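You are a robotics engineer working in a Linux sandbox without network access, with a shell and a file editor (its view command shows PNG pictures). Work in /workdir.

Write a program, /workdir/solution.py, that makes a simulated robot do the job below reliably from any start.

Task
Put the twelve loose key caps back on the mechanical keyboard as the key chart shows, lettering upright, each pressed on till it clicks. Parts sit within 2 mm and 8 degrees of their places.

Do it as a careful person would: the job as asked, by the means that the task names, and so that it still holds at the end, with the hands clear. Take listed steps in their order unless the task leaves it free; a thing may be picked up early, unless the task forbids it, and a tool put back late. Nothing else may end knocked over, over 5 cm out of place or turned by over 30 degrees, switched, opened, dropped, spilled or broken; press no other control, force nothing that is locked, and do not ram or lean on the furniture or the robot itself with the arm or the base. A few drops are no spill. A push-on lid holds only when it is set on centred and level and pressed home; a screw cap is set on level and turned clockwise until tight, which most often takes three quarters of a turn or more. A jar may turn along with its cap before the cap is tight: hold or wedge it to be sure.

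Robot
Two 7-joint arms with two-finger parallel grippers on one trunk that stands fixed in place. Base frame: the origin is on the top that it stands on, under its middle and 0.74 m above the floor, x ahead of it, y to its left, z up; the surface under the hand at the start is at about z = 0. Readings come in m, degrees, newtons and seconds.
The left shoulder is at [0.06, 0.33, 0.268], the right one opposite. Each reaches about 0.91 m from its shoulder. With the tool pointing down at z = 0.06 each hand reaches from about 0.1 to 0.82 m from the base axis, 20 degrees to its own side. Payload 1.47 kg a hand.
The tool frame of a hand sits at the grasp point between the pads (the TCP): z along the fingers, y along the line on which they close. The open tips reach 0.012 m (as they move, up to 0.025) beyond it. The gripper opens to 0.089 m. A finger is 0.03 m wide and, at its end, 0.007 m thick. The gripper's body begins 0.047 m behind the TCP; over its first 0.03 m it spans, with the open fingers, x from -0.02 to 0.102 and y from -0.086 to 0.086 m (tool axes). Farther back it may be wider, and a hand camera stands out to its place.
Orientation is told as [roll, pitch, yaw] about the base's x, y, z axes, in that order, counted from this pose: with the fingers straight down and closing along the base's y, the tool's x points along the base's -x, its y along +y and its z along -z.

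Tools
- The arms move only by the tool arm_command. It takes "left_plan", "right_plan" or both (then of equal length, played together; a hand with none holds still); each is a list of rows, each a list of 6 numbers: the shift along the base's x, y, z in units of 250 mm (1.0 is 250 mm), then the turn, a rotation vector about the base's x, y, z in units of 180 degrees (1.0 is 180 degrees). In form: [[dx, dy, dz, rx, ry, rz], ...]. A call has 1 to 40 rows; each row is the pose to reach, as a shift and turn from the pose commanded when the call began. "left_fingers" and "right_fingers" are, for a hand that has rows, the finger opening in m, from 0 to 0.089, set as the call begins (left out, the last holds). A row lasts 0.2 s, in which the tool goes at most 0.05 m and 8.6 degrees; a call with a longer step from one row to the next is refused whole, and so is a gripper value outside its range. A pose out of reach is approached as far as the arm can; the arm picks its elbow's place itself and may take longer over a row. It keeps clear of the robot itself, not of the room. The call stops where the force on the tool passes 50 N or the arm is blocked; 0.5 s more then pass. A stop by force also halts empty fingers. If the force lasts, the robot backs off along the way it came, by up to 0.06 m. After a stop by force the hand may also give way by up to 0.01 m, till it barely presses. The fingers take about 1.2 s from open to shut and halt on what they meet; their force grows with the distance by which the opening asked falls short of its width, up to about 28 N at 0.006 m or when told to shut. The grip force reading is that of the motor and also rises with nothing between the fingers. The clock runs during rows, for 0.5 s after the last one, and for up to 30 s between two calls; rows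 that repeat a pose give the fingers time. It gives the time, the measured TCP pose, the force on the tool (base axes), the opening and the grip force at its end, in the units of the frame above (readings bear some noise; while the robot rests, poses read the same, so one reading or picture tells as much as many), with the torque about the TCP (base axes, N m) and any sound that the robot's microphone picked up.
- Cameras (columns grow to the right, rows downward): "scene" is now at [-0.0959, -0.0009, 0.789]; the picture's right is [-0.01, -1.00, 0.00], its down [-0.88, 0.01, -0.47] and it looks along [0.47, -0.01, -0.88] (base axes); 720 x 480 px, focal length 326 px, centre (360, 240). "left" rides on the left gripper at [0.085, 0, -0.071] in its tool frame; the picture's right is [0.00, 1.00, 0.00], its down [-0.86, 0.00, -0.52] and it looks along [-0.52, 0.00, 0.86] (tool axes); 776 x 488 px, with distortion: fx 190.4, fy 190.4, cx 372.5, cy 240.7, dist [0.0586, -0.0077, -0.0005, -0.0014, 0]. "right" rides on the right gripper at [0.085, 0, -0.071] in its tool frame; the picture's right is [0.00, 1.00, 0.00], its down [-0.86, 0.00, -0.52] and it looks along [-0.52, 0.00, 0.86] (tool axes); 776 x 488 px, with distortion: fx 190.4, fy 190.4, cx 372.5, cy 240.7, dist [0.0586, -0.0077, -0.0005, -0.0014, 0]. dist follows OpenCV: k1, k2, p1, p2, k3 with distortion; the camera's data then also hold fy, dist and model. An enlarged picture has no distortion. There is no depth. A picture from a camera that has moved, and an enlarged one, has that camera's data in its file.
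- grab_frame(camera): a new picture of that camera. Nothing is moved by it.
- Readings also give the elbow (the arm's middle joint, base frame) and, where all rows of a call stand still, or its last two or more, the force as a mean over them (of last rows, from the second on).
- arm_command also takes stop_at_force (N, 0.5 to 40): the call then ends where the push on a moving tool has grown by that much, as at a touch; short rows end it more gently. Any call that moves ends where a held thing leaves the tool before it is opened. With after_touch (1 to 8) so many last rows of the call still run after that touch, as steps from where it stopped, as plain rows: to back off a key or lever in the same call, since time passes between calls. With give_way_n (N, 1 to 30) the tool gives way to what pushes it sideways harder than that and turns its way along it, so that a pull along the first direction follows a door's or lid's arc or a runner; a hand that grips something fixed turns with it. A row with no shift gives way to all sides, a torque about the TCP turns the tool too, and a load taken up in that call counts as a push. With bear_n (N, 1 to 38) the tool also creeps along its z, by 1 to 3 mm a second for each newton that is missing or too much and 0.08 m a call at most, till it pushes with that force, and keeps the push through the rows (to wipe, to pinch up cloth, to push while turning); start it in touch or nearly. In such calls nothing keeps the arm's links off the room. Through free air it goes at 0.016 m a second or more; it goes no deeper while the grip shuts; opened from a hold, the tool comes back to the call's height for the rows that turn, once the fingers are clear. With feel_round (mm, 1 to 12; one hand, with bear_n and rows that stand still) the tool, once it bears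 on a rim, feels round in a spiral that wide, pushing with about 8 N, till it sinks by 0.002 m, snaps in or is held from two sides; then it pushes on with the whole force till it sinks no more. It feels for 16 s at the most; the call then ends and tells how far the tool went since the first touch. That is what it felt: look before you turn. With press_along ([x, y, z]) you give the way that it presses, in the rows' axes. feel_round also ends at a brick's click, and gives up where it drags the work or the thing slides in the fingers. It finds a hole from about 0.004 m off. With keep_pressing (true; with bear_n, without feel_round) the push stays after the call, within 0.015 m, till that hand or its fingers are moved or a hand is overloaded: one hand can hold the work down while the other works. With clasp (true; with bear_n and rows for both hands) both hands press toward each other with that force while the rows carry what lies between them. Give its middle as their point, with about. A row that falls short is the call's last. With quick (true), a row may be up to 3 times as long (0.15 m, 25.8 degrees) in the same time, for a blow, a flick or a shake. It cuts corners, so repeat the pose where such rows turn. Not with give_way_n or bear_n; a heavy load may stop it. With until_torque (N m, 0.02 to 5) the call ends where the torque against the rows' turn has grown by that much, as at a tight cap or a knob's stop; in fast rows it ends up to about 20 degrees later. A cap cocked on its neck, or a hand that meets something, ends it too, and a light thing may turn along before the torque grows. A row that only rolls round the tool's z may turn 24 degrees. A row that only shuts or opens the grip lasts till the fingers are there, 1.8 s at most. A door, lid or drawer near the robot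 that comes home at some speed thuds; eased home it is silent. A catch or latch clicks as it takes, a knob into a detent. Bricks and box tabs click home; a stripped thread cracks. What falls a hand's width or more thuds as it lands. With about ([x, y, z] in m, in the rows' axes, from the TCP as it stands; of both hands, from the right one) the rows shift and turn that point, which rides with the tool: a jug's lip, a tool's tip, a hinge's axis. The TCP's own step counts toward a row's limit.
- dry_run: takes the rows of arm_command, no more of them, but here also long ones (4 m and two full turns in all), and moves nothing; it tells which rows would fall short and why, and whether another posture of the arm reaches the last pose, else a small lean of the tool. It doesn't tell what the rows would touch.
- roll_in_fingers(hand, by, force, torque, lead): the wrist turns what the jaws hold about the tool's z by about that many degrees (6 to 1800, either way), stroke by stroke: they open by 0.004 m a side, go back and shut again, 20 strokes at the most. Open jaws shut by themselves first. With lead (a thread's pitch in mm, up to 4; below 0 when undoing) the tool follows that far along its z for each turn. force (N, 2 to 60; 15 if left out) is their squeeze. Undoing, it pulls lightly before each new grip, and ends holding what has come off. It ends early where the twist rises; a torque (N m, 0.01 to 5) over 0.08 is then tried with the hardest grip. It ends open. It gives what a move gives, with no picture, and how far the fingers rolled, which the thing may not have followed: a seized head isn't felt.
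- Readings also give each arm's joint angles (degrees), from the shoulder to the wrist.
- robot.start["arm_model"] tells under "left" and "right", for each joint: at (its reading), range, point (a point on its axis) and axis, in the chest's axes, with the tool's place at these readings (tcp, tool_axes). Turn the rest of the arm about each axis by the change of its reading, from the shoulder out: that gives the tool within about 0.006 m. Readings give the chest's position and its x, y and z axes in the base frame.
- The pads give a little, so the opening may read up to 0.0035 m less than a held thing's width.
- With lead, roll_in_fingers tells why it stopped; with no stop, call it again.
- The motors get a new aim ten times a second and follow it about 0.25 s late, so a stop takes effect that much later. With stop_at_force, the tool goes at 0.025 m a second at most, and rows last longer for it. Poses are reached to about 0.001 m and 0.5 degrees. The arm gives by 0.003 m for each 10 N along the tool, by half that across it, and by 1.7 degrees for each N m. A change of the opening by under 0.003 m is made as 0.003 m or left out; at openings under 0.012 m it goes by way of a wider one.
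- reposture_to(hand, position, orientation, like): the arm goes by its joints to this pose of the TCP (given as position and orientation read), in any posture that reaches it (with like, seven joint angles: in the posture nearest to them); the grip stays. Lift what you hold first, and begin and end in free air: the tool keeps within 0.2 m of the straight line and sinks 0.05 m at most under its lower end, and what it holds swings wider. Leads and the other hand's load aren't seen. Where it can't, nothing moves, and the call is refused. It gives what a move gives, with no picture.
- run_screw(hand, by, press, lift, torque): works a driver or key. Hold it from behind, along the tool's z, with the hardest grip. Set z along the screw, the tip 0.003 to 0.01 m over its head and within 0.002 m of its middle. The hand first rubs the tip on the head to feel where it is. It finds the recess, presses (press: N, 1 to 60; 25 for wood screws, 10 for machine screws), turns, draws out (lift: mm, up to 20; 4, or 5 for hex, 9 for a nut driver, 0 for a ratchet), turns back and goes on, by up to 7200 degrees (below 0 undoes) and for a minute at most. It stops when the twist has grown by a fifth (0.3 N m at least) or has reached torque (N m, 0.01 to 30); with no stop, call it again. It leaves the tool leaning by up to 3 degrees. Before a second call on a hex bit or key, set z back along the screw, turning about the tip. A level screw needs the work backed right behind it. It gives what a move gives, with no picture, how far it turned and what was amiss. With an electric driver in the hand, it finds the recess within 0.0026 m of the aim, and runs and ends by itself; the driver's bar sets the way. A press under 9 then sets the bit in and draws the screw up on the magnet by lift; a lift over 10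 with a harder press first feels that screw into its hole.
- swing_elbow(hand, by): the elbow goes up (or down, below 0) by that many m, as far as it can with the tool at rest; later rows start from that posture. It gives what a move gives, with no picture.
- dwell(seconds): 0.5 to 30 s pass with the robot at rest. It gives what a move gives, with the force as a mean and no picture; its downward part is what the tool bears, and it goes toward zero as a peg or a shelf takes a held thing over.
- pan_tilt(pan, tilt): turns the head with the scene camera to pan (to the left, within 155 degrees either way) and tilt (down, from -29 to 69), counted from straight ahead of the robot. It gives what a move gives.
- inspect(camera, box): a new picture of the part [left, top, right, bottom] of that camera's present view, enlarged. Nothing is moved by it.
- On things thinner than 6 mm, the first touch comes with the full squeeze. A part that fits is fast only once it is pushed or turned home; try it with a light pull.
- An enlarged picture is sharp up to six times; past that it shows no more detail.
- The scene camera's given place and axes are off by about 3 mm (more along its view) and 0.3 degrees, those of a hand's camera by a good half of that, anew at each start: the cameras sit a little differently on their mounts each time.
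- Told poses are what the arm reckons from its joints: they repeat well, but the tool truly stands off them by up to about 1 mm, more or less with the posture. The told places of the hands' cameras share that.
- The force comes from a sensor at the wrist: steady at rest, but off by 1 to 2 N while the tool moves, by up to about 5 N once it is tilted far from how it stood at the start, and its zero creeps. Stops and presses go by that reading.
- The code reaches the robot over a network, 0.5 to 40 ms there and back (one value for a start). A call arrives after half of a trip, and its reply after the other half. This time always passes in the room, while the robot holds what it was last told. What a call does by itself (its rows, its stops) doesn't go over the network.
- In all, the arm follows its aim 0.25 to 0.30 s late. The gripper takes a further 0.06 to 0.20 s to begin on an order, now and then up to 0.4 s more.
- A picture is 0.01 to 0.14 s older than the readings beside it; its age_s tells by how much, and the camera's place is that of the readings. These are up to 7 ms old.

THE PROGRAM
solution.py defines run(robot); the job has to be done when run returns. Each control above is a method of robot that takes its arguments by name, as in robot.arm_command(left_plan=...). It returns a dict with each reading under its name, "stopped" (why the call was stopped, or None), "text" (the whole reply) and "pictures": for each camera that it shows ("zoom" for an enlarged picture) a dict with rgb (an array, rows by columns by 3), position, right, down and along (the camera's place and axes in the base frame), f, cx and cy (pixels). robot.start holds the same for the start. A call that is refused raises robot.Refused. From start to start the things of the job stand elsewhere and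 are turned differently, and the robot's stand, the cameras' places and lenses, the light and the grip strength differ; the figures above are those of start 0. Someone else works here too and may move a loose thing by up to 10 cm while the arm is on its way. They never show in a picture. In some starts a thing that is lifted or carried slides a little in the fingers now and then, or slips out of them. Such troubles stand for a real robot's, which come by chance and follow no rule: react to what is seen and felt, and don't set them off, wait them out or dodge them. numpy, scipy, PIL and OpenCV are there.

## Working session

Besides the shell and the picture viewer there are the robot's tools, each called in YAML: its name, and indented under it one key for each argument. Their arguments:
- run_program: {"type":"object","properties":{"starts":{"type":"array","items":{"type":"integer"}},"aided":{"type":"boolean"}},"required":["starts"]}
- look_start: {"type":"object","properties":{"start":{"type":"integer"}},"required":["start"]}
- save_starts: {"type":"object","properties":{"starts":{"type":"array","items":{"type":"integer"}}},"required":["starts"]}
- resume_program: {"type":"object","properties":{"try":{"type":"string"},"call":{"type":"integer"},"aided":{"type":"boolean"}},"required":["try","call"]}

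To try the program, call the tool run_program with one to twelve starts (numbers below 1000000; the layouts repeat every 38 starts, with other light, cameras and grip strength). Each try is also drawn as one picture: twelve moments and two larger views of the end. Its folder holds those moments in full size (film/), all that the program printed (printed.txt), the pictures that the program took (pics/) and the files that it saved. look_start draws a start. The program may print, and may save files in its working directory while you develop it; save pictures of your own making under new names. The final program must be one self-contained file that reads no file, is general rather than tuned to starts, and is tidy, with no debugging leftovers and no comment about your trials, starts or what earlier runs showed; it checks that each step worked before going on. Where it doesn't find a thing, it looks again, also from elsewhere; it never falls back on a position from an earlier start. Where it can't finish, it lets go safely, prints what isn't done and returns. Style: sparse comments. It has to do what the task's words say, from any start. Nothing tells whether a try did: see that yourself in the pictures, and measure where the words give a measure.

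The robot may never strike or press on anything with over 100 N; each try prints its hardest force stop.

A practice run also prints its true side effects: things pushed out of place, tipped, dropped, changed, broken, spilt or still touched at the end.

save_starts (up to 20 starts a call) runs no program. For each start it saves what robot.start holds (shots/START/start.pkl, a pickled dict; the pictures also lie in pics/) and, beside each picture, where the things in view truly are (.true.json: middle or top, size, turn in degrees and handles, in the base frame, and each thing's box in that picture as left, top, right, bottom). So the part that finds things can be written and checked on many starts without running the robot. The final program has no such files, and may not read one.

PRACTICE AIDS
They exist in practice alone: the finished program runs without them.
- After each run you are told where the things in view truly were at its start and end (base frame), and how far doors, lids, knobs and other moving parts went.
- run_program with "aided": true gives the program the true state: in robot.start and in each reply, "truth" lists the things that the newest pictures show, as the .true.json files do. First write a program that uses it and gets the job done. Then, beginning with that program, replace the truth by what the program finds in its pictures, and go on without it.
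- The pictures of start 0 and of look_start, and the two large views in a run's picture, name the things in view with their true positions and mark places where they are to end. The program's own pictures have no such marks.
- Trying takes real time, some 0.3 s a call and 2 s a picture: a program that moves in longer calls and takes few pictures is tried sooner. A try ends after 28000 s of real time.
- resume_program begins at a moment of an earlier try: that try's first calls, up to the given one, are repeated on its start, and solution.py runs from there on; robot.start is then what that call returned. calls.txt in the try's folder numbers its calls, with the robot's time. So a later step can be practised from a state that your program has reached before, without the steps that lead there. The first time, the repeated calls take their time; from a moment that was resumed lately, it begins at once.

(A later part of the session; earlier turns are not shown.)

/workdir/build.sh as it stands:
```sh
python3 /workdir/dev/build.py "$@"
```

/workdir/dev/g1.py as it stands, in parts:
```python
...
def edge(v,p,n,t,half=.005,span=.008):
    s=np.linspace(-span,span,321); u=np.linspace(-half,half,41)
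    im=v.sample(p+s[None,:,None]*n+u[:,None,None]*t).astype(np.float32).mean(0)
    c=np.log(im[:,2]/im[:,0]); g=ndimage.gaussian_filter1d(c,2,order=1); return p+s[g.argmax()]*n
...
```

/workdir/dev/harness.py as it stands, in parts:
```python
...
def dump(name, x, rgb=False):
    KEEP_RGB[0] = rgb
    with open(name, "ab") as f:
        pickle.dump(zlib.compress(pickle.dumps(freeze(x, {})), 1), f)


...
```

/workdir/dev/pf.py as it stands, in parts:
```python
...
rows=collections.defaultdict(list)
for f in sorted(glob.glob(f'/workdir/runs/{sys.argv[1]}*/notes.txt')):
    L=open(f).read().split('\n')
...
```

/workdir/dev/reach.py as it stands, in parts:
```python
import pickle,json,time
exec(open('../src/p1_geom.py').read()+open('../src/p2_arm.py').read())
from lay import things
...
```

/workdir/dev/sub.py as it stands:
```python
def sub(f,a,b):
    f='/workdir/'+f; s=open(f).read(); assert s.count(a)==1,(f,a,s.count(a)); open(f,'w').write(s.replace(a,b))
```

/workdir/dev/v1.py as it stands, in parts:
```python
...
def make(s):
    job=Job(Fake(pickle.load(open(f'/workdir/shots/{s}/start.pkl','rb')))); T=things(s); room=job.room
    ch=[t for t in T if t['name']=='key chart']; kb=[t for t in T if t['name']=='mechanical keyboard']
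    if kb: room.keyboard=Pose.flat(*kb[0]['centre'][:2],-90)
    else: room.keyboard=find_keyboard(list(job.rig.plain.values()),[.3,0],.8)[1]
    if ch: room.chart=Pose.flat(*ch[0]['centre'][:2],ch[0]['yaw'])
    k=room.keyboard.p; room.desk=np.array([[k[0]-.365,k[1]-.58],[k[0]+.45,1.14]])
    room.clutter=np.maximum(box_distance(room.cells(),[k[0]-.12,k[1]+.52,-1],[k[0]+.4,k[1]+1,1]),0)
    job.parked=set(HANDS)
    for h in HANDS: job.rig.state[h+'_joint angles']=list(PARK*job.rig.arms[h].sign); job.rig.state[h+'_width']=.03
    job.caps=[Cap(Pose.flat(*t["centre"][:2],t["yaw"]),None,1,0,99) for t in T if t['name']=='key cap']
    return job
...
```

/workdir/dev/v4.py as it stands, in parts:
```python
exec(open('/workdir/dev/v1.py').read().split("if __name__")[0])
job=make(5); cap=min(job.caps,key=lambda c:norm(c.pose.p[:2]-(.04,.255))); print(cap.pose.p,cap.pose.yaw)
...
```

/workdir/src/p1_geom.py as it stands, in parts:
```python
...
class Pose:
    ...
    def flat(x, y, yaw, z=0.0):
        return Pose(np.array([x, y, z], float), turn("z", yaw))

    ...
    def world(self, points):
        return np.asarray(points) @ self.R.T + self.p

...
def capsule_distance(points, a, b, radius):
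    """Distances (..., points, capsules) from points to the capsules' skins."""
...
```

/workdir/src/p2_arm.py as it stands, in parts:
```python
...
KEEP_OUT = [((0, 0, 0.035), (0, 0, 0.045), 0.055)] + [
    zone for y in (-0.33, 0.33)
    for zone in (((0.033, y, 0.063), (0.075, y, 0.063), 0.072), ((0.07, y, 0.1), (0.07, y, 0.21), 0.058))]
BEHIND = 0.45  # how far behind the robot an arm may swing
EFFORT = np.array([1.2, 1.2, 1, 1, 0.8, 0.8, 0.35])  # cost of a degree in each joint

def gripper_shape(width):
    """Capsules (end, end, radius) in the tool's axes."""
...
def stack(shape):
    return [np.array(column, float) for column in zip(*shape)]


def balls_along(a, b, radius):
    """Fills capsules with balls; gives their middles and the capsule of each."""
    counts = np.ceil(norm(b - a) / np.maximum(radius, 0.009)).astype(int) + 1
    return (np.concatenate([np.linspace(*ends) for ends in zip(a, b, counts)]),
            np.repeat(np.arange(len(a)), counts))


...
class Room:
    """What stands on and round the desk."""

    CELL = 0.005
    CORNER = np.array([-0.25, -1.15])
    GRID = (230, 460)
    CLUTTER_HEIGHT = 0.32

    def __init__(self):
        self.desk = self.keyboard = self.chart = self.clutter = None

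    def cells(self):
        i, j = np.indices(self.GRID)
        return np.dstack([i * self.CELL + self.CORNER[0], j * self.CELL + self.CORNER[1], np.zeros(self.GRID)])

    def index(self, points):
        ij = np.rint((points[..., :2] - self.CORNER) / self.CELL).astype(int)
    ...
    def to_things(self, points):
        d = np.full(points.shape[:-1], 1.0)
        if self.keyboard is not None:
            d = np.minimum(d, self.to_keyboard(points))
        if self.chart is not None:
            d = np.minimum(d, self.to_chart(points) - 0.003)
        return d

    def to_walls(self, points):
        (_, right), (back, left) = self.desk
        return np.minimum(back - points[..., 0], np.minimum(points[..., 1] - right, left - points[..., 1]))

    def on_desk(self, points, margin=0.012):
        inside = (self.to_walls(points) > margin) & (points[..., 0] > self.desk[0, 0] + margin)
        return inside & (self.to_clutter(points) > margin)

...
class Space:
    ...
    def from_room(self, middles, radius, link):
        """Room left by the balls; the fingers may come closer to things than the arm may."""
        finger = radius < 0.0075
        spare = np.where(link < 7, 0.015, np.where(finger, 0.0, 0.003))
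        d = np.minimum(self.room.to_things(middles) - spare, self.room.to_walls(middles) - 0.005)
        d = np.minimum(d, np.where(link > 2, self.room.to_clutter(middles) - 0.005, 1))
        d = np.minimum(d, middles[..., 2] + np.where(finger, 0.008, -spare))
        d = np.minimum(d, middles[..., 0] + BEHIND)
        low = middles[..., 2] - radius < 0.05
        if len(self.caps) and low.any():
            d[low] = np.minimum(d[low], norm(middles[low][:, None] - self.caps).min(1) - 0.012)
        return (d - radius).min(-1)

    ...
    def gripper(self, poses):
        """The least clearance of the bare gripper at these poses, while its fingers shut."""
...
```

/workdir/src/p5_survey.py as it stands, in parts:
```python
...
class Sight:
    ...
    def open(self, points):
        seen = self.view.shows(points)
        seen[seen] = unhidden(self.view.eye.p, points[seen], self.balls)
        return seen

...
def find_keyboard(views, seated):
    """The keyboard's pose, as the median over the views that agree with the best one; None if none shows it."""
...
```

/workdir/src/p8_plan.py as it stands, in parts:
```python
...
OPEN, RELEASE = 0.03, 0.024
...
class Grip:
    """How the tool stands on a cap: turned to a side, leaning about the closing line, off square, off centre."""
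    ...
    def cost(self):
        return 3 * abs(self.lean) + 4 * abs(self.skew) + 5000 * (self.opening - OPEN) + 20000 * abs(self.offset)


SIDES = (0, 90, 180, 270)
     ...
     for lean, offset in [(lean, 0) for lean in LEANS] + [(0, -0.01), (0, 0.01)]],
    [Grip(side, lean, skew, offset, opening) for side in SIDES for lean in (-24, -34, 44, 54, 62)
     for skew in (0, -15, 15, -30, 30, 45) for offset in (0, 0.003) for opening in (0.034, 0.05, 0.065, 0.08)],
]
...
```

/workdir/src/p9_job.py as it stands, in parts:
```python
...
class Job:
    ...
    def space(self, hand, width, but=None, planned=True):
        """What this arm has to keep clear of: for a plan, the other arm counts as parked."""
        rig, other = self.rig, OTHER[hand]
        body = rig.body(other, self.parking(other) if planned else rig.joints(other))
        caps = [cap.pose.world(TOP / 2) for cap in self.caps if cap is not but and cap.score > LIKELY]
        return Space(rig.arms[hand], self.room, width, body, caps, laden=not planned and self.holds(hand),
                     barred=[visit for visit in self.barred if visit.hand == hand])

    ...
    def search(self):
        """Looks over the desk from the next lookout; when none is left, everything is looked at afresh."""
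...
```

View /tmp/a.png

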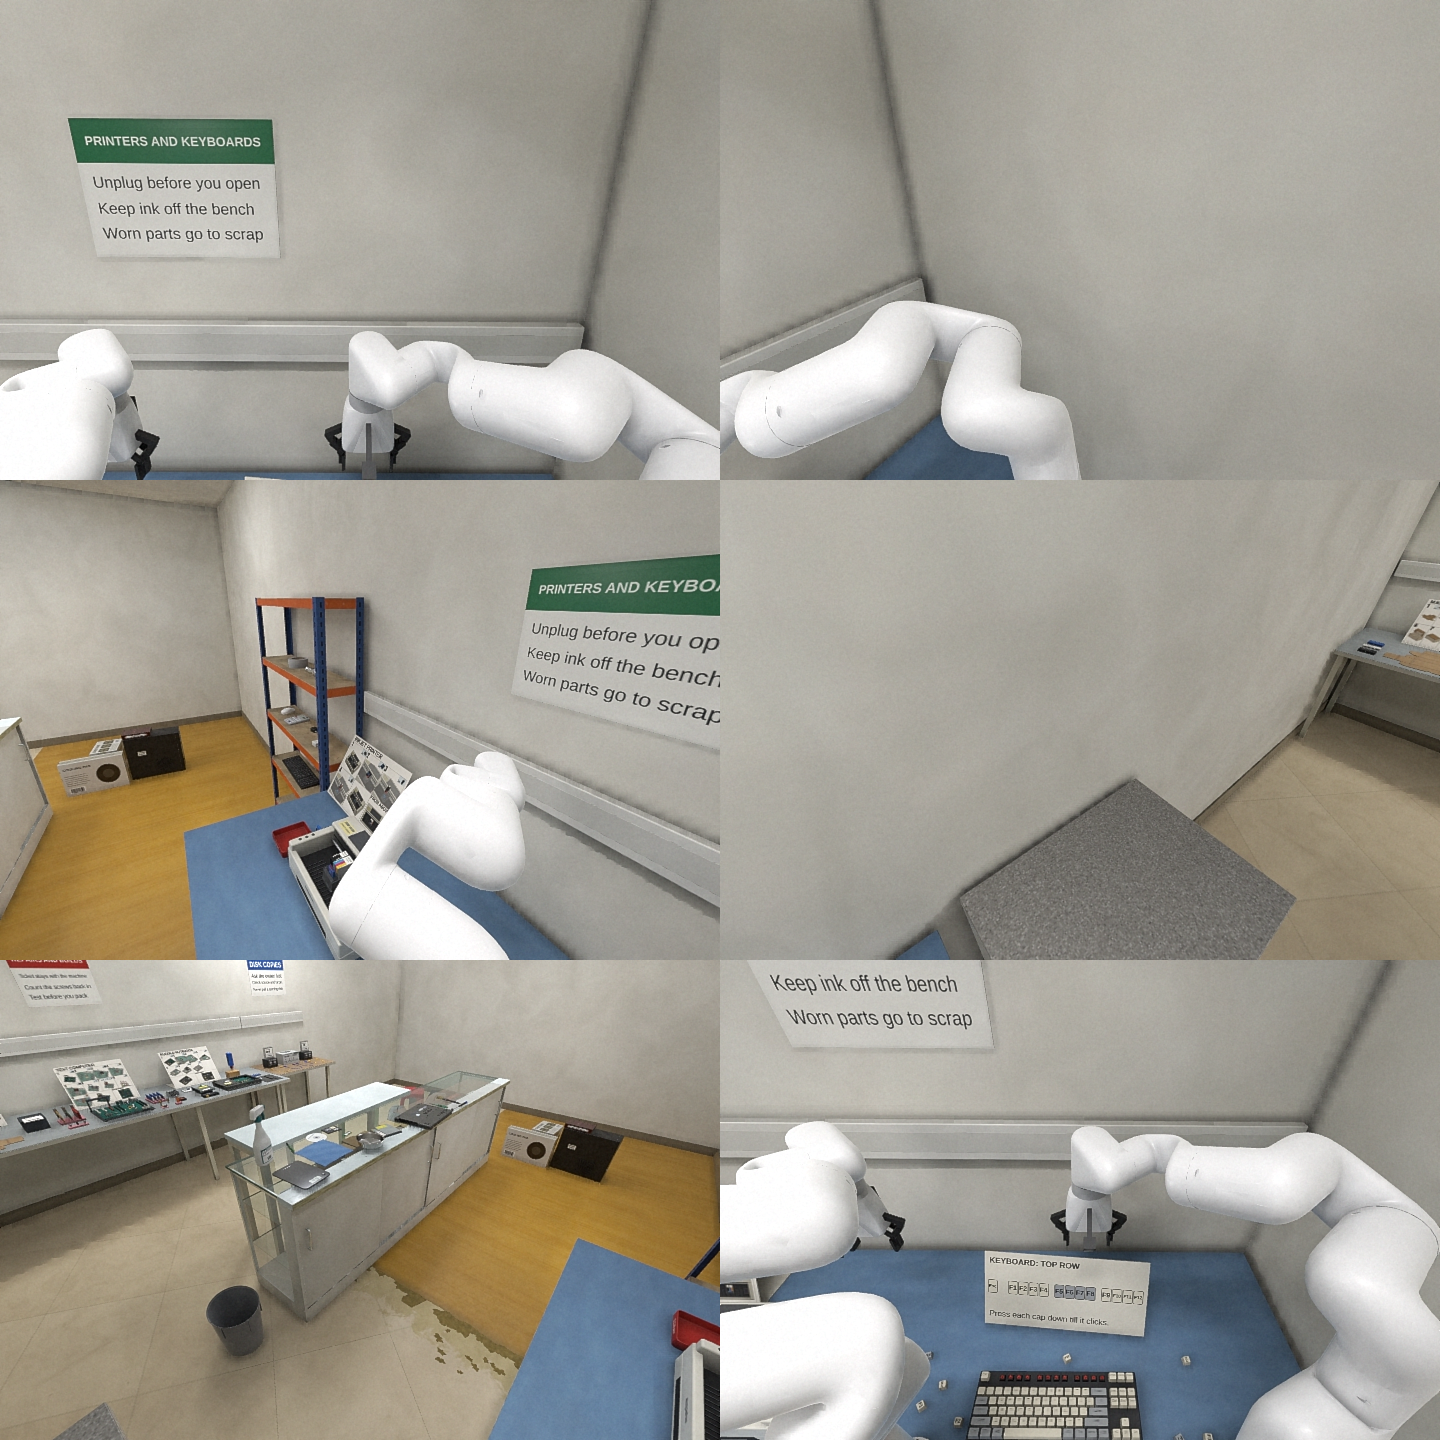

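```bash
cd /workdir && cp -r src /tmp/src_w7 && python3 - <<'E'
exec(open('dev/sub.py').read())
sub('src/p2_arm.py','''BEHIND = 0.45  # how far behind the robot an arm may swing
''','')
sub('src/p2_arm.py','''    CLUTTER_HEIGHT = 0.32

''','''    CLUTTER_HEIGHT, FURNITURE_HEIGHT = 0.32, 0.13
    REAR = -0.45

''')
sub('src/p2_arm.py','''    def on_desk(self, points, margin=0.012):''','''    def to_surroundings(self, points):
        """Distances from the walls, from the duct on the far one, and from furniture at the desk's near edge."""
        (front, _), (back, _) = self.desk
        x, z = points[..., 0], points[..., 2]
        duct, furniture = np.maximum(back - 0.05 - x, 0.2 - z), np.maximum(x - front, z - self.FURNITURE_HEIGHT)
        return np.min([self.to_walls(points), duct, furniture, x - self.REAR], 0)

    def on_desk(self, points, margin=0.012):''')
sub('src/p2_arm.py','''self.room.to_things(middles) - spare, self.room.to_walls(middles) - 0.005)''','''self.room.to_things(middles) - spare, self.room.to_surroundings(middles) - 0.005)''')
sub('src/p2_arm.py','''        d = np.minimum(d, middles[..., 0] + BEHIND)
''','')
sub('src/p8_plan.py','''    [Grip(side, lean, skew, offset, opening) for side in SIDES for lean in (-24, -34, 44, 54, 62)
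     for skew in (0, -15, 15, -30, 30, 45) for offset in (0, 0.003) for opening in (0.034, 0.05, 0.065, 0.08)],''','''    [Grip(side, lean, skew, 0, opening) for side in SIDES for lean in (-24, -34, 44, 54, 62)
     for skew in (0, -15, 15, -30, 30, 45) for opening in (0.034, 0.05, 0.065, 0.08)],''')
sub('dev/v1.py',"find_keyboard(list(job.rig.plain.values()),[.3,0],.8)[1]","find_keyboard(list(job.rig.plain.values()),set())")
E
grep -n BEHIND src/*.py dev/*.py | head; cat > /tmp/k.py <<'E'
exec(open('/workdir/dev/v1.py').read().split("if __name__")[0])
job=make(34); sp=job.space('right',.034); sp.caps=np.zeros((0,3))
R=Rotation.from_euler('xyz',[-.4,62.2,-92.4],degrees=True).as_matrix()@TOOL_DOWN
for y in (-.4247,-.4227,-.4209,-.4198):
    pose=Pose(np.array([.0473,y,.027]),R)
    a,b,r=stack(gripper_shape(.034)); m,o=balls_along(a,b,r); m=pose.world(m); r=r[o]
    print(y,sp.gripper([pose]),(capsule_distance(m,*stack(KEEP_OUT)).min(1)-r).min(),(capsule_distance(m,*sp.fixed).min(1)-r).min())
E
python3 /tmp/k.py; timeout 550 python3 dev/v1.py $(seq 0 37)
```

```text
-0.4247 [0.0025] 0.0024679967054811766 0.012866085002540082
-0.4227 [0.0007] 0.0006865946202499226 0.011095622497118849
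-0.4209 [-0.0009] -0.0009071918986946728 0.009511340916036271
-0.4198 [-0.0019] -0.0018764928864530542 0.00854765870018433
0 [ 0.126 -0.268] 91 l (90, -24, -30, 0, 0.034) [ 33  37  47 117 -21  21 147] 109 route 2 t 0.3 0.3
0 [ 0.052 -0.219] 111 l (270, -24, 0, 0, 0.034) [ 46  26  46 128 -71  27 -99] 33 route 4 t 0.8 0.7
2 [-0.001  0.249] 101 l (0, -34, 0, 0, 0.034) [105 -19  26 166   7  66  -8] 116 route 6 t 0.5 0.9
5 [ 0.02  -0.227] 110 l (180, -24, 0, 0, 0.034) [  57   23   35  128  -64   18 -113] 48 route None t 0.7 7.3
5 [ 0.031 -0.087] 102 l (270, -12, -15, 0, 0.034) [ 38  15  50 134  -1  42  65] 67 route 1 t 1.0 0.0
5 [-0.009  0.245] 109 r (270, 24, 0, 0, 0.034) [ 56  27  37 125 -56  14  42] 167 route None t 0.7 6.2
5 [0.04  0.255] none
5 [ 0.143 -0.282] 96 l (0, -24, 0, 0, 0.034) [ 52  36  25 103  14  37  97] 41 route 3 t 0.4 0.2
7 [0.019 0.237] 102 r (90, -24, 0, 0, 0.034) [  50   27   40  127  -60   15 -134] 128 route 10 t 0.7 6.9
8 [-0.041 -0.064] 86 r (270, -12, 15, 0, 0.034) [ 101  -26   20  173   -2   24 -123] 176 route 4 t 0.2 2.1
8 [0.016 0.084] 96 r (0, -12, 0, 0, 0.034) [ 34  26  61 127 -21  52  46] 202 route 2 t 0.9 0.7Traceback (most recent call last):
  File "/workdir/dev/v1.py", line 20, in <module>
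    job=make(s)
  File "/workdir/dev/v1.py", line 12, in make
    k=room.keyboard.p; room.desk=np.array([[k[0]-.365,k[1]-.58],[k[0]+.45,1.14]])
      ^^^^^^^^^^^^^^^
AttributeError: 'NoneType' object has no attribute 'p'
```

```bash
cd /workdir && python3 - <<'E'
import glob,re,json
kb={}
for d in sorted(glob.glob('runs/0[34]*_start*')):
    try: t=open(d+'/notes.txt').read()
    except: continue
    m=re.search(r'survey \[\s*(\S+)\s+(\S+)',t)
    if m: kb[int(d.split('start')[1])%38]=(round(float(m[1]),2),round(float(m[2]),2))
print(kb,len(kb)); json.dump(kb,open('dev/kb.json','w'))
exec(open('dev/sub.py').read())
sub('dev/v1.py',"find_keyboard(list(job.rig.plain.values()),set())","Pose.flat(*json.load(open('/workdir/dev/kb.json')).get(str(s),(.28,-.4)),-90)")
sub('src/p2_arm.py',"((0.033, y, 0.063), (0.075, y, 0.063), 0.072)","((0.033, y, 0.068), (0.075, y, 0.068), 0.072)")
E
python3 /tmp/k.py; (timeout 550 python3 dev/v1.py $(seq 0 18) > /tmp/o1 2>&1 &) ; timeout 550 python3 dev/v1.py $(seq 19 37) > /tmp/o2 2>&1; sleep 20; cat /tmp/o1 /tmp/o2
```

```text
{1: (0.23, -0.05), 4: (0.28, -0.3), 6: (0.28, -0.4), 7: (0.23, 0.05), 9: (0.28, -0.4), 10: (0.23, 0.05), 14: (0.28, -0.4), 15: (0.28, -0.3), 18: (0.23, 0.05), 19: (0.28, -0.3), 20: (0.28, -0.3), 23: (0.23, -0.05), 24: (0.23, -0.05), 28: (0.23, -0.05), 31: (0.28, -0.3), 36: (0.22, -0.15), 5: (0.18, 0.05), 8: (0.23, 0.05), 12: (0.23, -0.05), 25: (0.23, 0.05), 27: (0.23, -0.25), 30: (0.28, -0.4), 32: (0.23, 0.0), 34: (0.23, -0.15), 35: (0.28, -0.3)} 25
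-0.4247 [0.0048] 0.004813829052911989 0.012866085002540082
-0.4227 [0.0031] 0.003085620992041158 0.011095622497118849
-0.4209 [0.0015] 0.001541480043627186 0.009511340916036271
-0.4198 [0.0006] 0.0006033732929949967 0.00854765870018433
0 [ 0.126 -0.268] 91 l (90, -24, -30, 0, 0.034) [ 33  37  47 117 -21  21 147] 89 route 2 t 0.4 0.3
0 [ 0.052 -0.219] 111 l (270, -24, 0, 0, 0.034) [ 46  26  46 128 -71  27 -99] 33 route 4 t 0.9 1.2
2 [-0.001  0.249] 101 l (0, -34, 0, 0, 0.034) [105 -19  26 166   7  66  -8] 92 route 2 t 0.5 1.1
5 [ 0.02  -0.227] 110 l (180, -24, 0, 0, 0.034) [  57   23   35  128  -64   18 -113] 48 route 5 t 0.7 2.9
5 [ 0.031 -0.087] 102 l (270, -12, -15, 0, 0.034) [ 38  15  50 134  -1  42  65] 67 route 1 t 1.0 0.0
5 [-0.009  0.245] 109 r (90, -24, 0, 0, 0.034) [  56   27   37  125  -56   14 -138] 146 route 6 t 0.7 3.0
5 [0.04  0.255] 78 l (180, 54, 0, 0, 0.034) [  24   15   62  153   -6   74 -167] 332 route 2 t 0.4 0.4
5 [ 0.143 -0.282] 96 l (0, -24, 0, 0, 0.034) [ 52  36  25 103  14  37  97] 22 route 2 t 0.4 0.2
7 [0.019 0.237] 102 r (90, -24, 0, 0, 0.034) [  50   27   40  127  -60   15 -134] 128 route 2 t 0.5 1.1
8 [-0.041 -0.064] 86 r (270, -12, 15, 0, 0.034) [ 101  -26   20  173   -2   24 -123] 176 route None t 0.2 5.2
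8 [0.016 0.084] 96 r (0, -12, 0, 0, 0.034) [ 34  26  61 127 -21  52  46] 202 route 2 t 0.8 0.4
10 [ 0.08  -0.055] 107 l (90, -24, 0, 0, 0.034) [ 28  20  49 129   4  54  46] 18 route 1 t 0.5 0.0
11 [ 0.148 -0.287] 98 l (270, -24, 30, 0, 0.034) [53 41 25 93 10 48 86] 58 route 1 t 0.2 0.0
12 [ 0.105 -0.255] 87 l (0, 44, 0, 0, 0.034) [  73   23    5  124   93   27 -129] 72 route 2 t 0.2 0.3
12 [-0.032  0.274] 108 l (180, -34, -15, 0, 0.034) [ 98 -23  26 169  21  67   3] 173 route 2 t 0.2 0.5
15 [ 0.107 -0.419] 101 r (90, -34, 0, 0, 0.034) [-16 -33 -61 166 -23  70  27] 41 route 1 t 0.4 0.0
18 [0.107 0.234] 107 r (270, -34, 0, 0, 0.034) [  90   25  -21  129  -75  -21 -122] 3 route 3 t 0.5 0.3
22 [ 0.16  -0.281] 111 l (180, -12, 0, 0, 0.034) [56 41 25 90 -5 52 94] 36 route 1 t 0.7 0.0
25 [0.152 0.313] 94 r (180, -24, 0, 0, 0.034) [55 48 25 81  7 54 85] 71 route 1 t 0.3 0.0
26 [ 0.135 -0.26 ] 103 l (180, -24, 0, 0, 0.034) [ 52  37  26 101  13  45  84] 62 route 1 t 0.7 0.0
27 [ 0.062 -0.242] 88 l (0, -34, 0, 0, 0.034) [  91   34  -24  114  -99  -36 -113] 81 route 5 t 0.5 0.9
30 [ 0.152 -0.337] 92 r (180, 44, 30, 0, 0.034) [  63  -15  -74  159  -12   71 -166] 157 route 2 t 0.7 0.8
30 [ 0.098 -0.249] 89 l (180, -34, 0, 0, 0.034) [  84   31  -17  116  -97  -27 -109] 23 route 4 t 0.5 0.5
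32 [0.068 0.039] 88 r (90, 34, 0, 0, 0.034) [  34   31   46  117   -4   70 -144] 104 route 1 t 0.3 0.0
33 [0.068 0.075] 111 r (90, -24, 0, 0, 0.034) [ 29  20  49 130   8  49  55] 20 route 1 t 1.0 0.0
33 [0.007 0.099] 109 l (180, 0, 0, -0.0, 0.03) [103 -31   0 174   0  36 149] 101 route 3 t 0.0 1.0
34 [ 0.048 -0.402] 73 r (0, 62, 0, 0, 0.034) [-36  29 -53 146  16  82 160] 119 route 3 t 0.1 0.6
35 [ 0.041 -0.404] 76 r (270, 62, 0, 0, 0.034) [-47  30 -53 145  18  83 160] 109 route 1 t 0.1 0.0
35 [ 0.088 -0.236] 98 l (0, -34, 0, 0, 0.034) [  77   27   -8  123  -91  -21 -116] 15 route 1 t 0.5 0.0
36 [0.105 0.234] 106 r (180, -24, 0, 0, 0.034) [ 54  25  26 121  23  26 100] 3 route 1 t 0.8 0.0
```

```bash
cd /workdir && python3 - <<'E'
exec(open('dev/sub.py').read())
sub('src/p8_plan.py','''    [Grip(side, lean, skew, 0, opening) for side in SIDES for lean in (-24, -34, 44, 54, 62)
     for skew in (0, -15, 15, -30, 30, 45) for opening in (0.034, 0.05, 0.065, 0.08)],''','''    [Grip(side, lean, skew, offset, opening) for side in SIDES for skew in (0, -15, 15, -30, 30, 45)
     for lean, offset in ((-24, 0), (-24, 0.003), (-34, 0), (-34, 0.003), (44, 0), (54, 0), (62, 0))
     for opening in (0.034, 0.05, 0.065, 0.08)],''')
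sub('src/p8_plan.py','''        return 3 * abs(self.lean) + 4 * abs(self.skew) + 5000 * (self.opening - OPEN) + 20000 * abs(self.offset)''',
'''        lean, skew = abs(self.lean), abs(self.skew)
        return 3 * lean + (3 + lean / 12) * skew + 5000 * (self.opening - OPEN) + 20000 * abs(self.offset)''')
E
python3 dev/v1.py 0 5 8 12 30 34 35; sh build.sh
```

```text
0 [ 0.126 -0.268] 91 l (90, -24, -30, 0, 0.034) [ 33  37  47 117 -21  21 147] 89 route 2 t 0.4 0.2
0 [ 0.052 -0.219] 111 l (270, -24, 0, 0, 0.034) [ 46  26  46 128 -71  27 -99] 33 route 3 t 1.0 2.6
5 [ 0.02  -0.227] 110 l (180, -24, 0, 0, 0.034) [  57   23   35  128  -64   18 -113] 48 route 3 t 0.8 2.5
5 [ 0.031 -0.087] 102 l (270, -12, -15, 0, 0.034) [ 38  15  50 134  -1  42  65] 67 route 1 t 1.2 0.0
5 [-0.009  0.245] 109 r (90, -24, 0, 0, 0.034) [  56   27   37  125  -56   14 -138] 146 route None t 0.9 7.2
5 [0.04  0.255] 78 r (0, -34, -15, 0.003, 0.034) [  49   28   40  125 -100   18  -86] 234 route 6 t 0.8 3.4
5 [ 0.143 -0.282] 96 l (0, -24, 0, 0, 0.034) [ 52  36  25 103  14  37  97] 22 route 2 t 0.5 0.3
8 [-0.041 -0.064] 86 r (270, -12, 15, 0, 0.034) [ 101  -26   20  173   -2   24 -123] 176 route 7 t 0.2 3.0
8 [0.016 0.084] 96 r (0, -12, 0, 0, 0.034) [ 34  26  61 127 -21  52  46] 202 route 2 t 0.8 0.6
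12 [ 0.105 -0.255] 87 l (0, 44, 0, 0, 0.034) [  73   23    5  124   93   27 -129] 72 route 2 t 0.3 0.4
12 [-0.032  0.274] 108 l (180, -34, -15, 0, 0.034) [ 98 -23  26 169  21  67   3] 173 route 6 t 0.2 1.0
30 [ 0.152 -0.337] 92 l (0, -24, 45, 0.003, 0.034) [73 57  0 59 25 71 68] 93 route 1 t 0.9 0.0
30 [ 0.098 -0.249] 89 l (180, -34, 0, 0, 0.034) [  84   31  -17  116  -97  -27 -109] 23 route 5 t 0.5 0.5
34 [ 0.048 -0.402] 73 r (0, 62, 0, 0, 0.034) [-36  29 -53 146  16  82 160] 119 route 3 t 0.1 0.6
35 [ 0.041 -0.404] 76 r (270, 62, 0, 0, 0.034) [-47  30 -53 145  18  83 160] 109 route 1 t 0.1 0.0
35 [ 0.088 -0.236] 98 l (0, -34, 0, 0, 0.034) [  77   27   -8  123  -91  -21 -116] 15 route 1 t 0.6 0.0
2022 lines
```

run_program:
  starts: [72,68,81,84,111,76]

```text
start 72: the program ran to its end; ended at 585 s after 533 calls; force stops 0; side effects: none; picture: runs/048_start72/film.png
truly, at the start (base frame, m): key cap middle [0.158, 0.17, 0.006], turned 42.0 degrees; key cap middle [0.087, 0.076, 0.006], turned 1.0 degrees; key cap middle [0.187, -0.448, 0.006], turned -89.0 degrees; key cap middle [0.222, -0.486, 0.006], turned 3.0 degrees; key cap middle [0.048, -0.402, 0.006], turned -92.0 degrees; key cap middle [0.304, 0.166, 0.006], turned 64.0 degrees; key cap middle [0.269, -0.417, 0.006], turned -20.0 degrees; key cap middle [0.092, -0.071, 0.006], turned 29.0 degrees; key cap middle [0.245, 0.114, 0.006], turned 90.0 degrees; key cap middle [0.331, 0.055, 0.006], turned 145.0 degrees; key cap middle [0.313, -0.507, 0.006], turned -120.0 degrees; key cap middle [0.351, -0.23, 0.006], turned 130.0 degrees; key chart middle [0.474, -0.165, 0.089], turned -89.0 degrees; mechanical keyboard middle [0.23, -0.15, 0.018], turned -90.0 degrees
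truly, at the end (base frame, m): key cap middle [0.286, -0.025, 0.03], turned -90.0 degrees; key cap middle [0.286, -0.044, 0.03], turned -90.0 degrees; key cap middle [0.285, -0.063, 0.03], turned -90.0 degrees; key cap middle [0.285, -0.082, 0.03], turned -90.0 degrees; key cap middle [0.285, -0.11, 0.03], turned -90.0 degrees; key cap middle [0.285, -0.129, 0.03], turned -90.0 degrees; key cap middle [0.285, -0.148, 0.03], turned -90.0 degrees; key cap middle [0.285, -0.167, 0.03], turned -90.0 degrees; key cap middle [0.285, -0.196, 0.03], turned -90.0 degrees; key cap middle [0.285, -0.215, 0.03], turned -90.0 degrees; key cap middle [0.285, -0.234, 0.03], turned -90.0 degrees; key cap middle [0.285, -0.253, 0.03], turned -90.0 degrees
All twelve caps are on.

start 68: the program ran to its end; ended at 772 s after 717 calls; force stops 0; side effects: none; picture: runs/048_start68/film.png
truly, at the start (base frame, m): key cap middle [0.345, -0.1, 0.006], turned -174.0 degrees; key cap middle [0.283, -0.155, 0.006], turned 29.0 degrees; key cap middle [0.245, -0.67, 0.006], turned -162.0 degrees; key cap middle [0.187, -0.667, 0.006], turned 112.0 degrees; key cap middle [0.153, -0.337, 0.006], turned 140.0 degrees; key cap middle [0.318, 0.021, 0.006], turned 150.0 degrees; key cap middle [0.161, -0.586, 0.006], turned -81.0 degrees; key cap middle [0.098, -0.249, 0.006], turned 74.0 degrees; key cap middle [0.162, -0.071, 0.006], turned 94.0 degrees; key cap middle [0.459, -0.112, 0.006], turned 26.0 degrees; key cap middle [0.401, -0.665, 0.006], turned 154.0 degrees; key cap middle [0.391, -0.604, 0.006], turned 172.0 degrees; colour ink cartridge middle [0.321, 0.299, 0.11], turned -90.0 degrees; inkjet printer middle [0.34, 0.31, 0.063], turned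 -90.0 degrees; black ink cartridge middle [0.321, 0.326, 0.11], turned -90.0 degrees; clogged print head middle [0.316, 0.31, 0.095], turned -90.0 degrees
truly, at the end (base frame, m): key cap middle [0.335, -0.274, 0.03], turned -90.0 degrees; key cap middle [0.335, -0.293, 0.03], turned -90.0 degrees; key cap middle [0.335, -0.312, 0.03], turned -90.0 degrees; key cap middle [0.335, -0.331, 0.03], turned -90.0 degrees; key cap middle [0.335, -0.359, 0.03], turned -90.0 degrees; key cap middle [0.335, -0.378, 0.03], turned -90.0 degrees; key cap middle [0.335, -0.397, 0.03], turned -90.0 degrees; key cap middle [0.335, -0.417, 0.03], turned -90.0 degrees; key cap middle [0.335, -0.445, 0.03], turned -90.0 degrees; key cap middle [0.335, -0.464, 0.03], turned -90.0 degrees; key cap middle [0.335, -0.483, 0.03], turned -90.0 degrees; key cap middle [0.335, -0.502, 0.03], turned -89.0 degrees
TROUBLE a cap slipped out of the fingers
TROUBLE a cap slipped out of the fingers
TROUBLE the left hand cannot go on from there
TROUBLE the left hand cannot go on from there
TROUBLE the left hand cannot go on from there
TROUBLE the left hand cannot go on from there
TROUBLE the left hand does not reach
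All twelve caps are on.

start 81: the program ran to its end; ended at 866 s after 769 calls; force stops 0; side effects: none; picture: runs/048_start81/film.png
truly, at the start (base frame, m): key cap middle [0.235, 0.353, 0.006], turned -172.0 degrees; key cap middle [0.168, 0.29, 0.006], turned 165.0 degrees; key cap middle [0.263, -0.256, 0.006], turned -90.0 degrees; key cap middle [0.02, -0.227, 0.006], turned 100.0 degrees; key cap middle [0.031, -0.087, 0.006], turned -98.0 degrees; key cap middle [0.403, 0.301, 0.006], turned 43.0 degrees; key cap middle [0.322, -0.04, 0.006], turned -109.0 degrees; key cap middle [-0.009, 0.245, 0.006], turned 7.0 degrees; key cap middle [0.04, 0.255, 0.006], turned 96.0 degrees; key cap middle [0.329, 0.157, 0.006], turned 169.0 degrees; key cap middle [0.143, -0.282, 0.006], turned -145.0 degrees; key cap middle [0.28, -0.115, 0.006], turned -141.0 degrees; key chart middle [0.44, 0.043, 0.089], turned -88.0 degrees; mechanical keyboard middle [0.18, 0.05, 0.018], turned -90.0 degrees
truly, at the end (base frame, m): key cap middle [0.234, 0.177, 0.03], turned -90.0 degrees; key cap middle [0.234, 0.158, 0.03], turned -90.0 degrees; key cap middle [0.234, 0.139, 0.03], turned -90.0 degrees; key cap middle [0.234, 0.12, 0.03], turned -90.0 degrees; key cap middle [0.234, 0.091, 0.03], turned -89.0 degrees; key cap middle [0.234, 0.072, 0.03], turned -90.0 degrees; key cap middle [0.234, 0.053, 0.03], turned -90.0 degrees; key cap middle [0.234, 0.034, 0.03], turned -90.0 degrees; key cap middle [0.234, 0.006, 0.03], turned -90.0 degrees; key cap middle [0.234, -0.013, 0.03], turned -90.0 degrees; key cap middle [0.235, -0.033, 0.03], turned -89.0 degrees; key cap middle [0.235, -0.052, 0.03], turned -90.0 degrees
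TROUBLE no clear way for the right arm
TROUBLE the right hand cannot go on from there
TROUBLE the right hand cannot go on from there
TROUBLE the left hand cannot go on from there
TROUBLE the left hand cannot go on from there
All twelve caps are on.

start 84: the program ran to its end; ended at 679 s after 596 calls; force stops 0; side effects: none; picture: runs/048_start84/film.png
truly, at the start (base frame, m): key cap middle [0.183, 0.305, 0.006], turned -109.0 degrees; key cap middle [0.332, 0.27, 0.006], turned 52.0 degrees; key cap middle [0.193, -0.316, 0.006], turned -157.0 degrees; key cap middle [0.139, -0.171, 0.006], turned 129.0 degrees; key cap middle [-0.041, -0.064, 0.006], turned 140.0 degrees; key cap middle [0.287, 0.431, 0.006], turned 146.0 degrees; key cap middle [0.161, -0.215, 0.006], turned -128.0 degrees; key cap middle [0.016, 0.084, 0.006], turned -118.0 degrees; key cap middle [0.186, 0.373, 0.006], turned 71.0 degrees; key cap middle [0.342, 0.209, 0.006], turned 105.0 degrees; key cap middle [0.295, -0.194, 0.006], turned -160.0 degrees; key cap middle [0.319, -0.261, 0.006], turned 166.0 degrees; key chart middle [0.457, 0.126, 0.089], turned -91.0 degrees; mechanical keyboard middle [0.23, 0.05, 0.018], turned -90.0 degrees
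truly, at the end (base frame, m): key cap middle [0.285, 0.177, 0.03], turned -90.0 degrees; key cap middle [0.285, 0.158, 0.03], turned -90.0 degrees; key cap middle [0.285, 0.139, 0.03], turned -90.0 degrees; key cap middle [0.285, 0.12, 0.03], turned -90.0 degrees; key cap middle [0.285, 0.091, 0.03], turned -90.0 degrees; key cap middle [0.285, 0.072, 0.03], turned -90.0 degrees; key cap middle [0.285, 0.053, 0.03], turned -90.0 degrees; key cap middle [0.285, 0.034, 0.03], turned -90.0 degrees; key cap middle [0.285, 0.005, 0.03], turned -90.0 degrees; key cap middle [0.285, -0.014, 0.03], turned -90.0 degrees; key cap middle [0.285, -0.033, 0.03], turned -90.0 degrees; key cap middle [0.285, -0.052, 0.03], turned -90.0 degrees
TROUBLE the left hand does not reach
TROUBLE the left hand does not reach
All twelve caps are on.

start 111: the program ran to its end; ended at 699 s after 638 calls; force stops 0; side effects: none; picture: runs/048_start111/film.png
truly, at the start (base frame, m): key cap middle [0.392, -0.112, 0.006], turned 32.0 degrees; key cap middle [0.125, -0.107, 0.006], turned 33.0 degrees; key cap middle [0.145, -0.718, 0.006], turned 55.0 degrees; key cap middle [0.22, -0.701, 0.006], turned 97.0 degrees; key cap middle [0.041, -0.404, 0.006], turned -14.0 degrees; key cap middle [0.388, -0.059, 0.006], turned 39.0 degrees; key cap middle [0.164, -0.471, 0.006], turned -168.0 degrees; key cap middle [0.088, -0.236, 0.006], turned -104.0 degrees; key cap middle [0.251, -0.071, 0.006], turned 147.0 degrees; key cap middle [0.382, -0.336, 0.006], turned -151.0 degrees; key cap middle [0.251, -0.591, 0.006], turned -25.0 degrees; key cap middle [0.422, -0.475, 0.006], turned 3.0 degrees; key chart middle [0.556, -0.298, 0.089], turned -84.0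 degrees; mechanical keyboard middle [0.28, -0.3, 0.018], turned -90.0 degrees
truly, at the end (base frame, m): key cap middle [0.335, -0.174, 0.03], turned -90.0 degrees; key cap middle [0.335, -0.193, 0.03], turned -90.0 degrees; key cap middle [0.335, -0.212, 0.03], turned -90.0 degrees; key cap middle [0.335, -0.231, 0.03], turned -90.0 degrees; key cap middle [0.335, -0.26, 0.03], turned -90.0 degrees; key cap middle [0.335, -0.279, 0.03], turned -90.0 degrees; key cap middle [0.334, -0.298, 0.03], turned -90.0 degrees; key cap middle [0.334, -0.317, 0.03], turned -90.0 degrees; key cap middle [0.334, -0.345, 0.03], turned -90.0 degrees; key cap middle [0.334, -0.365, 0.03], turned -90.0 degrees; key cap middle [0.334, -0.384, 0.03], turned -90.0 degrees; key cap middle [0.334, -0.403, 0.03], turned -90.0 degrees
TROUBLE a cap slipped out of the fingers
TROUBLE a cap slipped out of the fingers
All twelve caps are on.

start 76: the program ran to its end; ended at 799 s after 691 calls; force stops 0; side effects: none; picture: runs/048_start76/film.png
truly, at the start (base frame, m): key cap middle [0.181, 0.348, 0.006], turned -142.0 degrees; key cap middle [0.151, 0.257, 0.006], turned -92.0 degrees; key cap middle [0.126, -0.268, 0.006], turned 178.0 degrees; key cap middle [0.033, -0.155, 0.006], turned -111.0 degrees; key cap middle [0.052, -0.219, 0.006], turned 22.0 degrees; key cap middle [0.29, 0.37, 0.006], turned 106.0 degrees; key cap middle [0.124, -0.208, 0.006], turned 115.0 degrees; key cap middle [0.002, 0.161, 0.006], turned -6.0 degrees; key cap middle [-0.054, 0.267, 0.006], turned -69.0 degrees; key cap middle [0.224, 0.314, 0.006], turned 15.0 degrees; key cap middle [0.284, -0.261, 0.006], turned 7.0 degrees; key cap middle [0.287, 0.03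, 0.006], turned -62.0 degrees; key chart middle [0.432, 0.037, 0.089], turned -95.0 degrees; colour ink cartridge middle [0.221, 0.749, 0.11], turned -90.0 degrees; black ink cartridge middle [0.221, 0.776, 0.11], turned -90.0 degrees; clogged print head middle [0.216, 0.76, 0.095], turned -90.0 degrees
truly, at the end (base frame, m): key cap middle [0.235, 0.176, 0.03], turned -90.0 degrees; key cap middle [0.235, 0.157, 0.03], turned -90.0 degrees; key cap middle [0.235, 0.138, 0.03], turned -90.0 degrees; key cap middle [0.235, 0.119, 0.03], turned -91.0 degrees; key cap middle [0.235, 0.091, 0.03], turned -90.0 degrees; key cap middle [0.235, 0.072, 0.03], turned -90.0 degrees; key cap middle [0.235, 0.052, 0.03], turned -90.0 degrees; key cap middle [0.235, 0.033, 0.03], turned -90.0 degrees; key cap middle [0.235, 0.005, 0.03], turned -90.0 degrees; key cap middle [0.235, -0.014, 0.03], turned -90.0 degrees; key cap middle [0.235, -0.033, 0.03], turned -90.0 degrees; key cap middle [0.235, -0.052, 0.03], turned -90.0 degrees
TROUBLE the right arm finds no way
TROUBLE the right arm finds no way
TROUBLE a cap slipped out of the fingers
All twelve caps are on.
```

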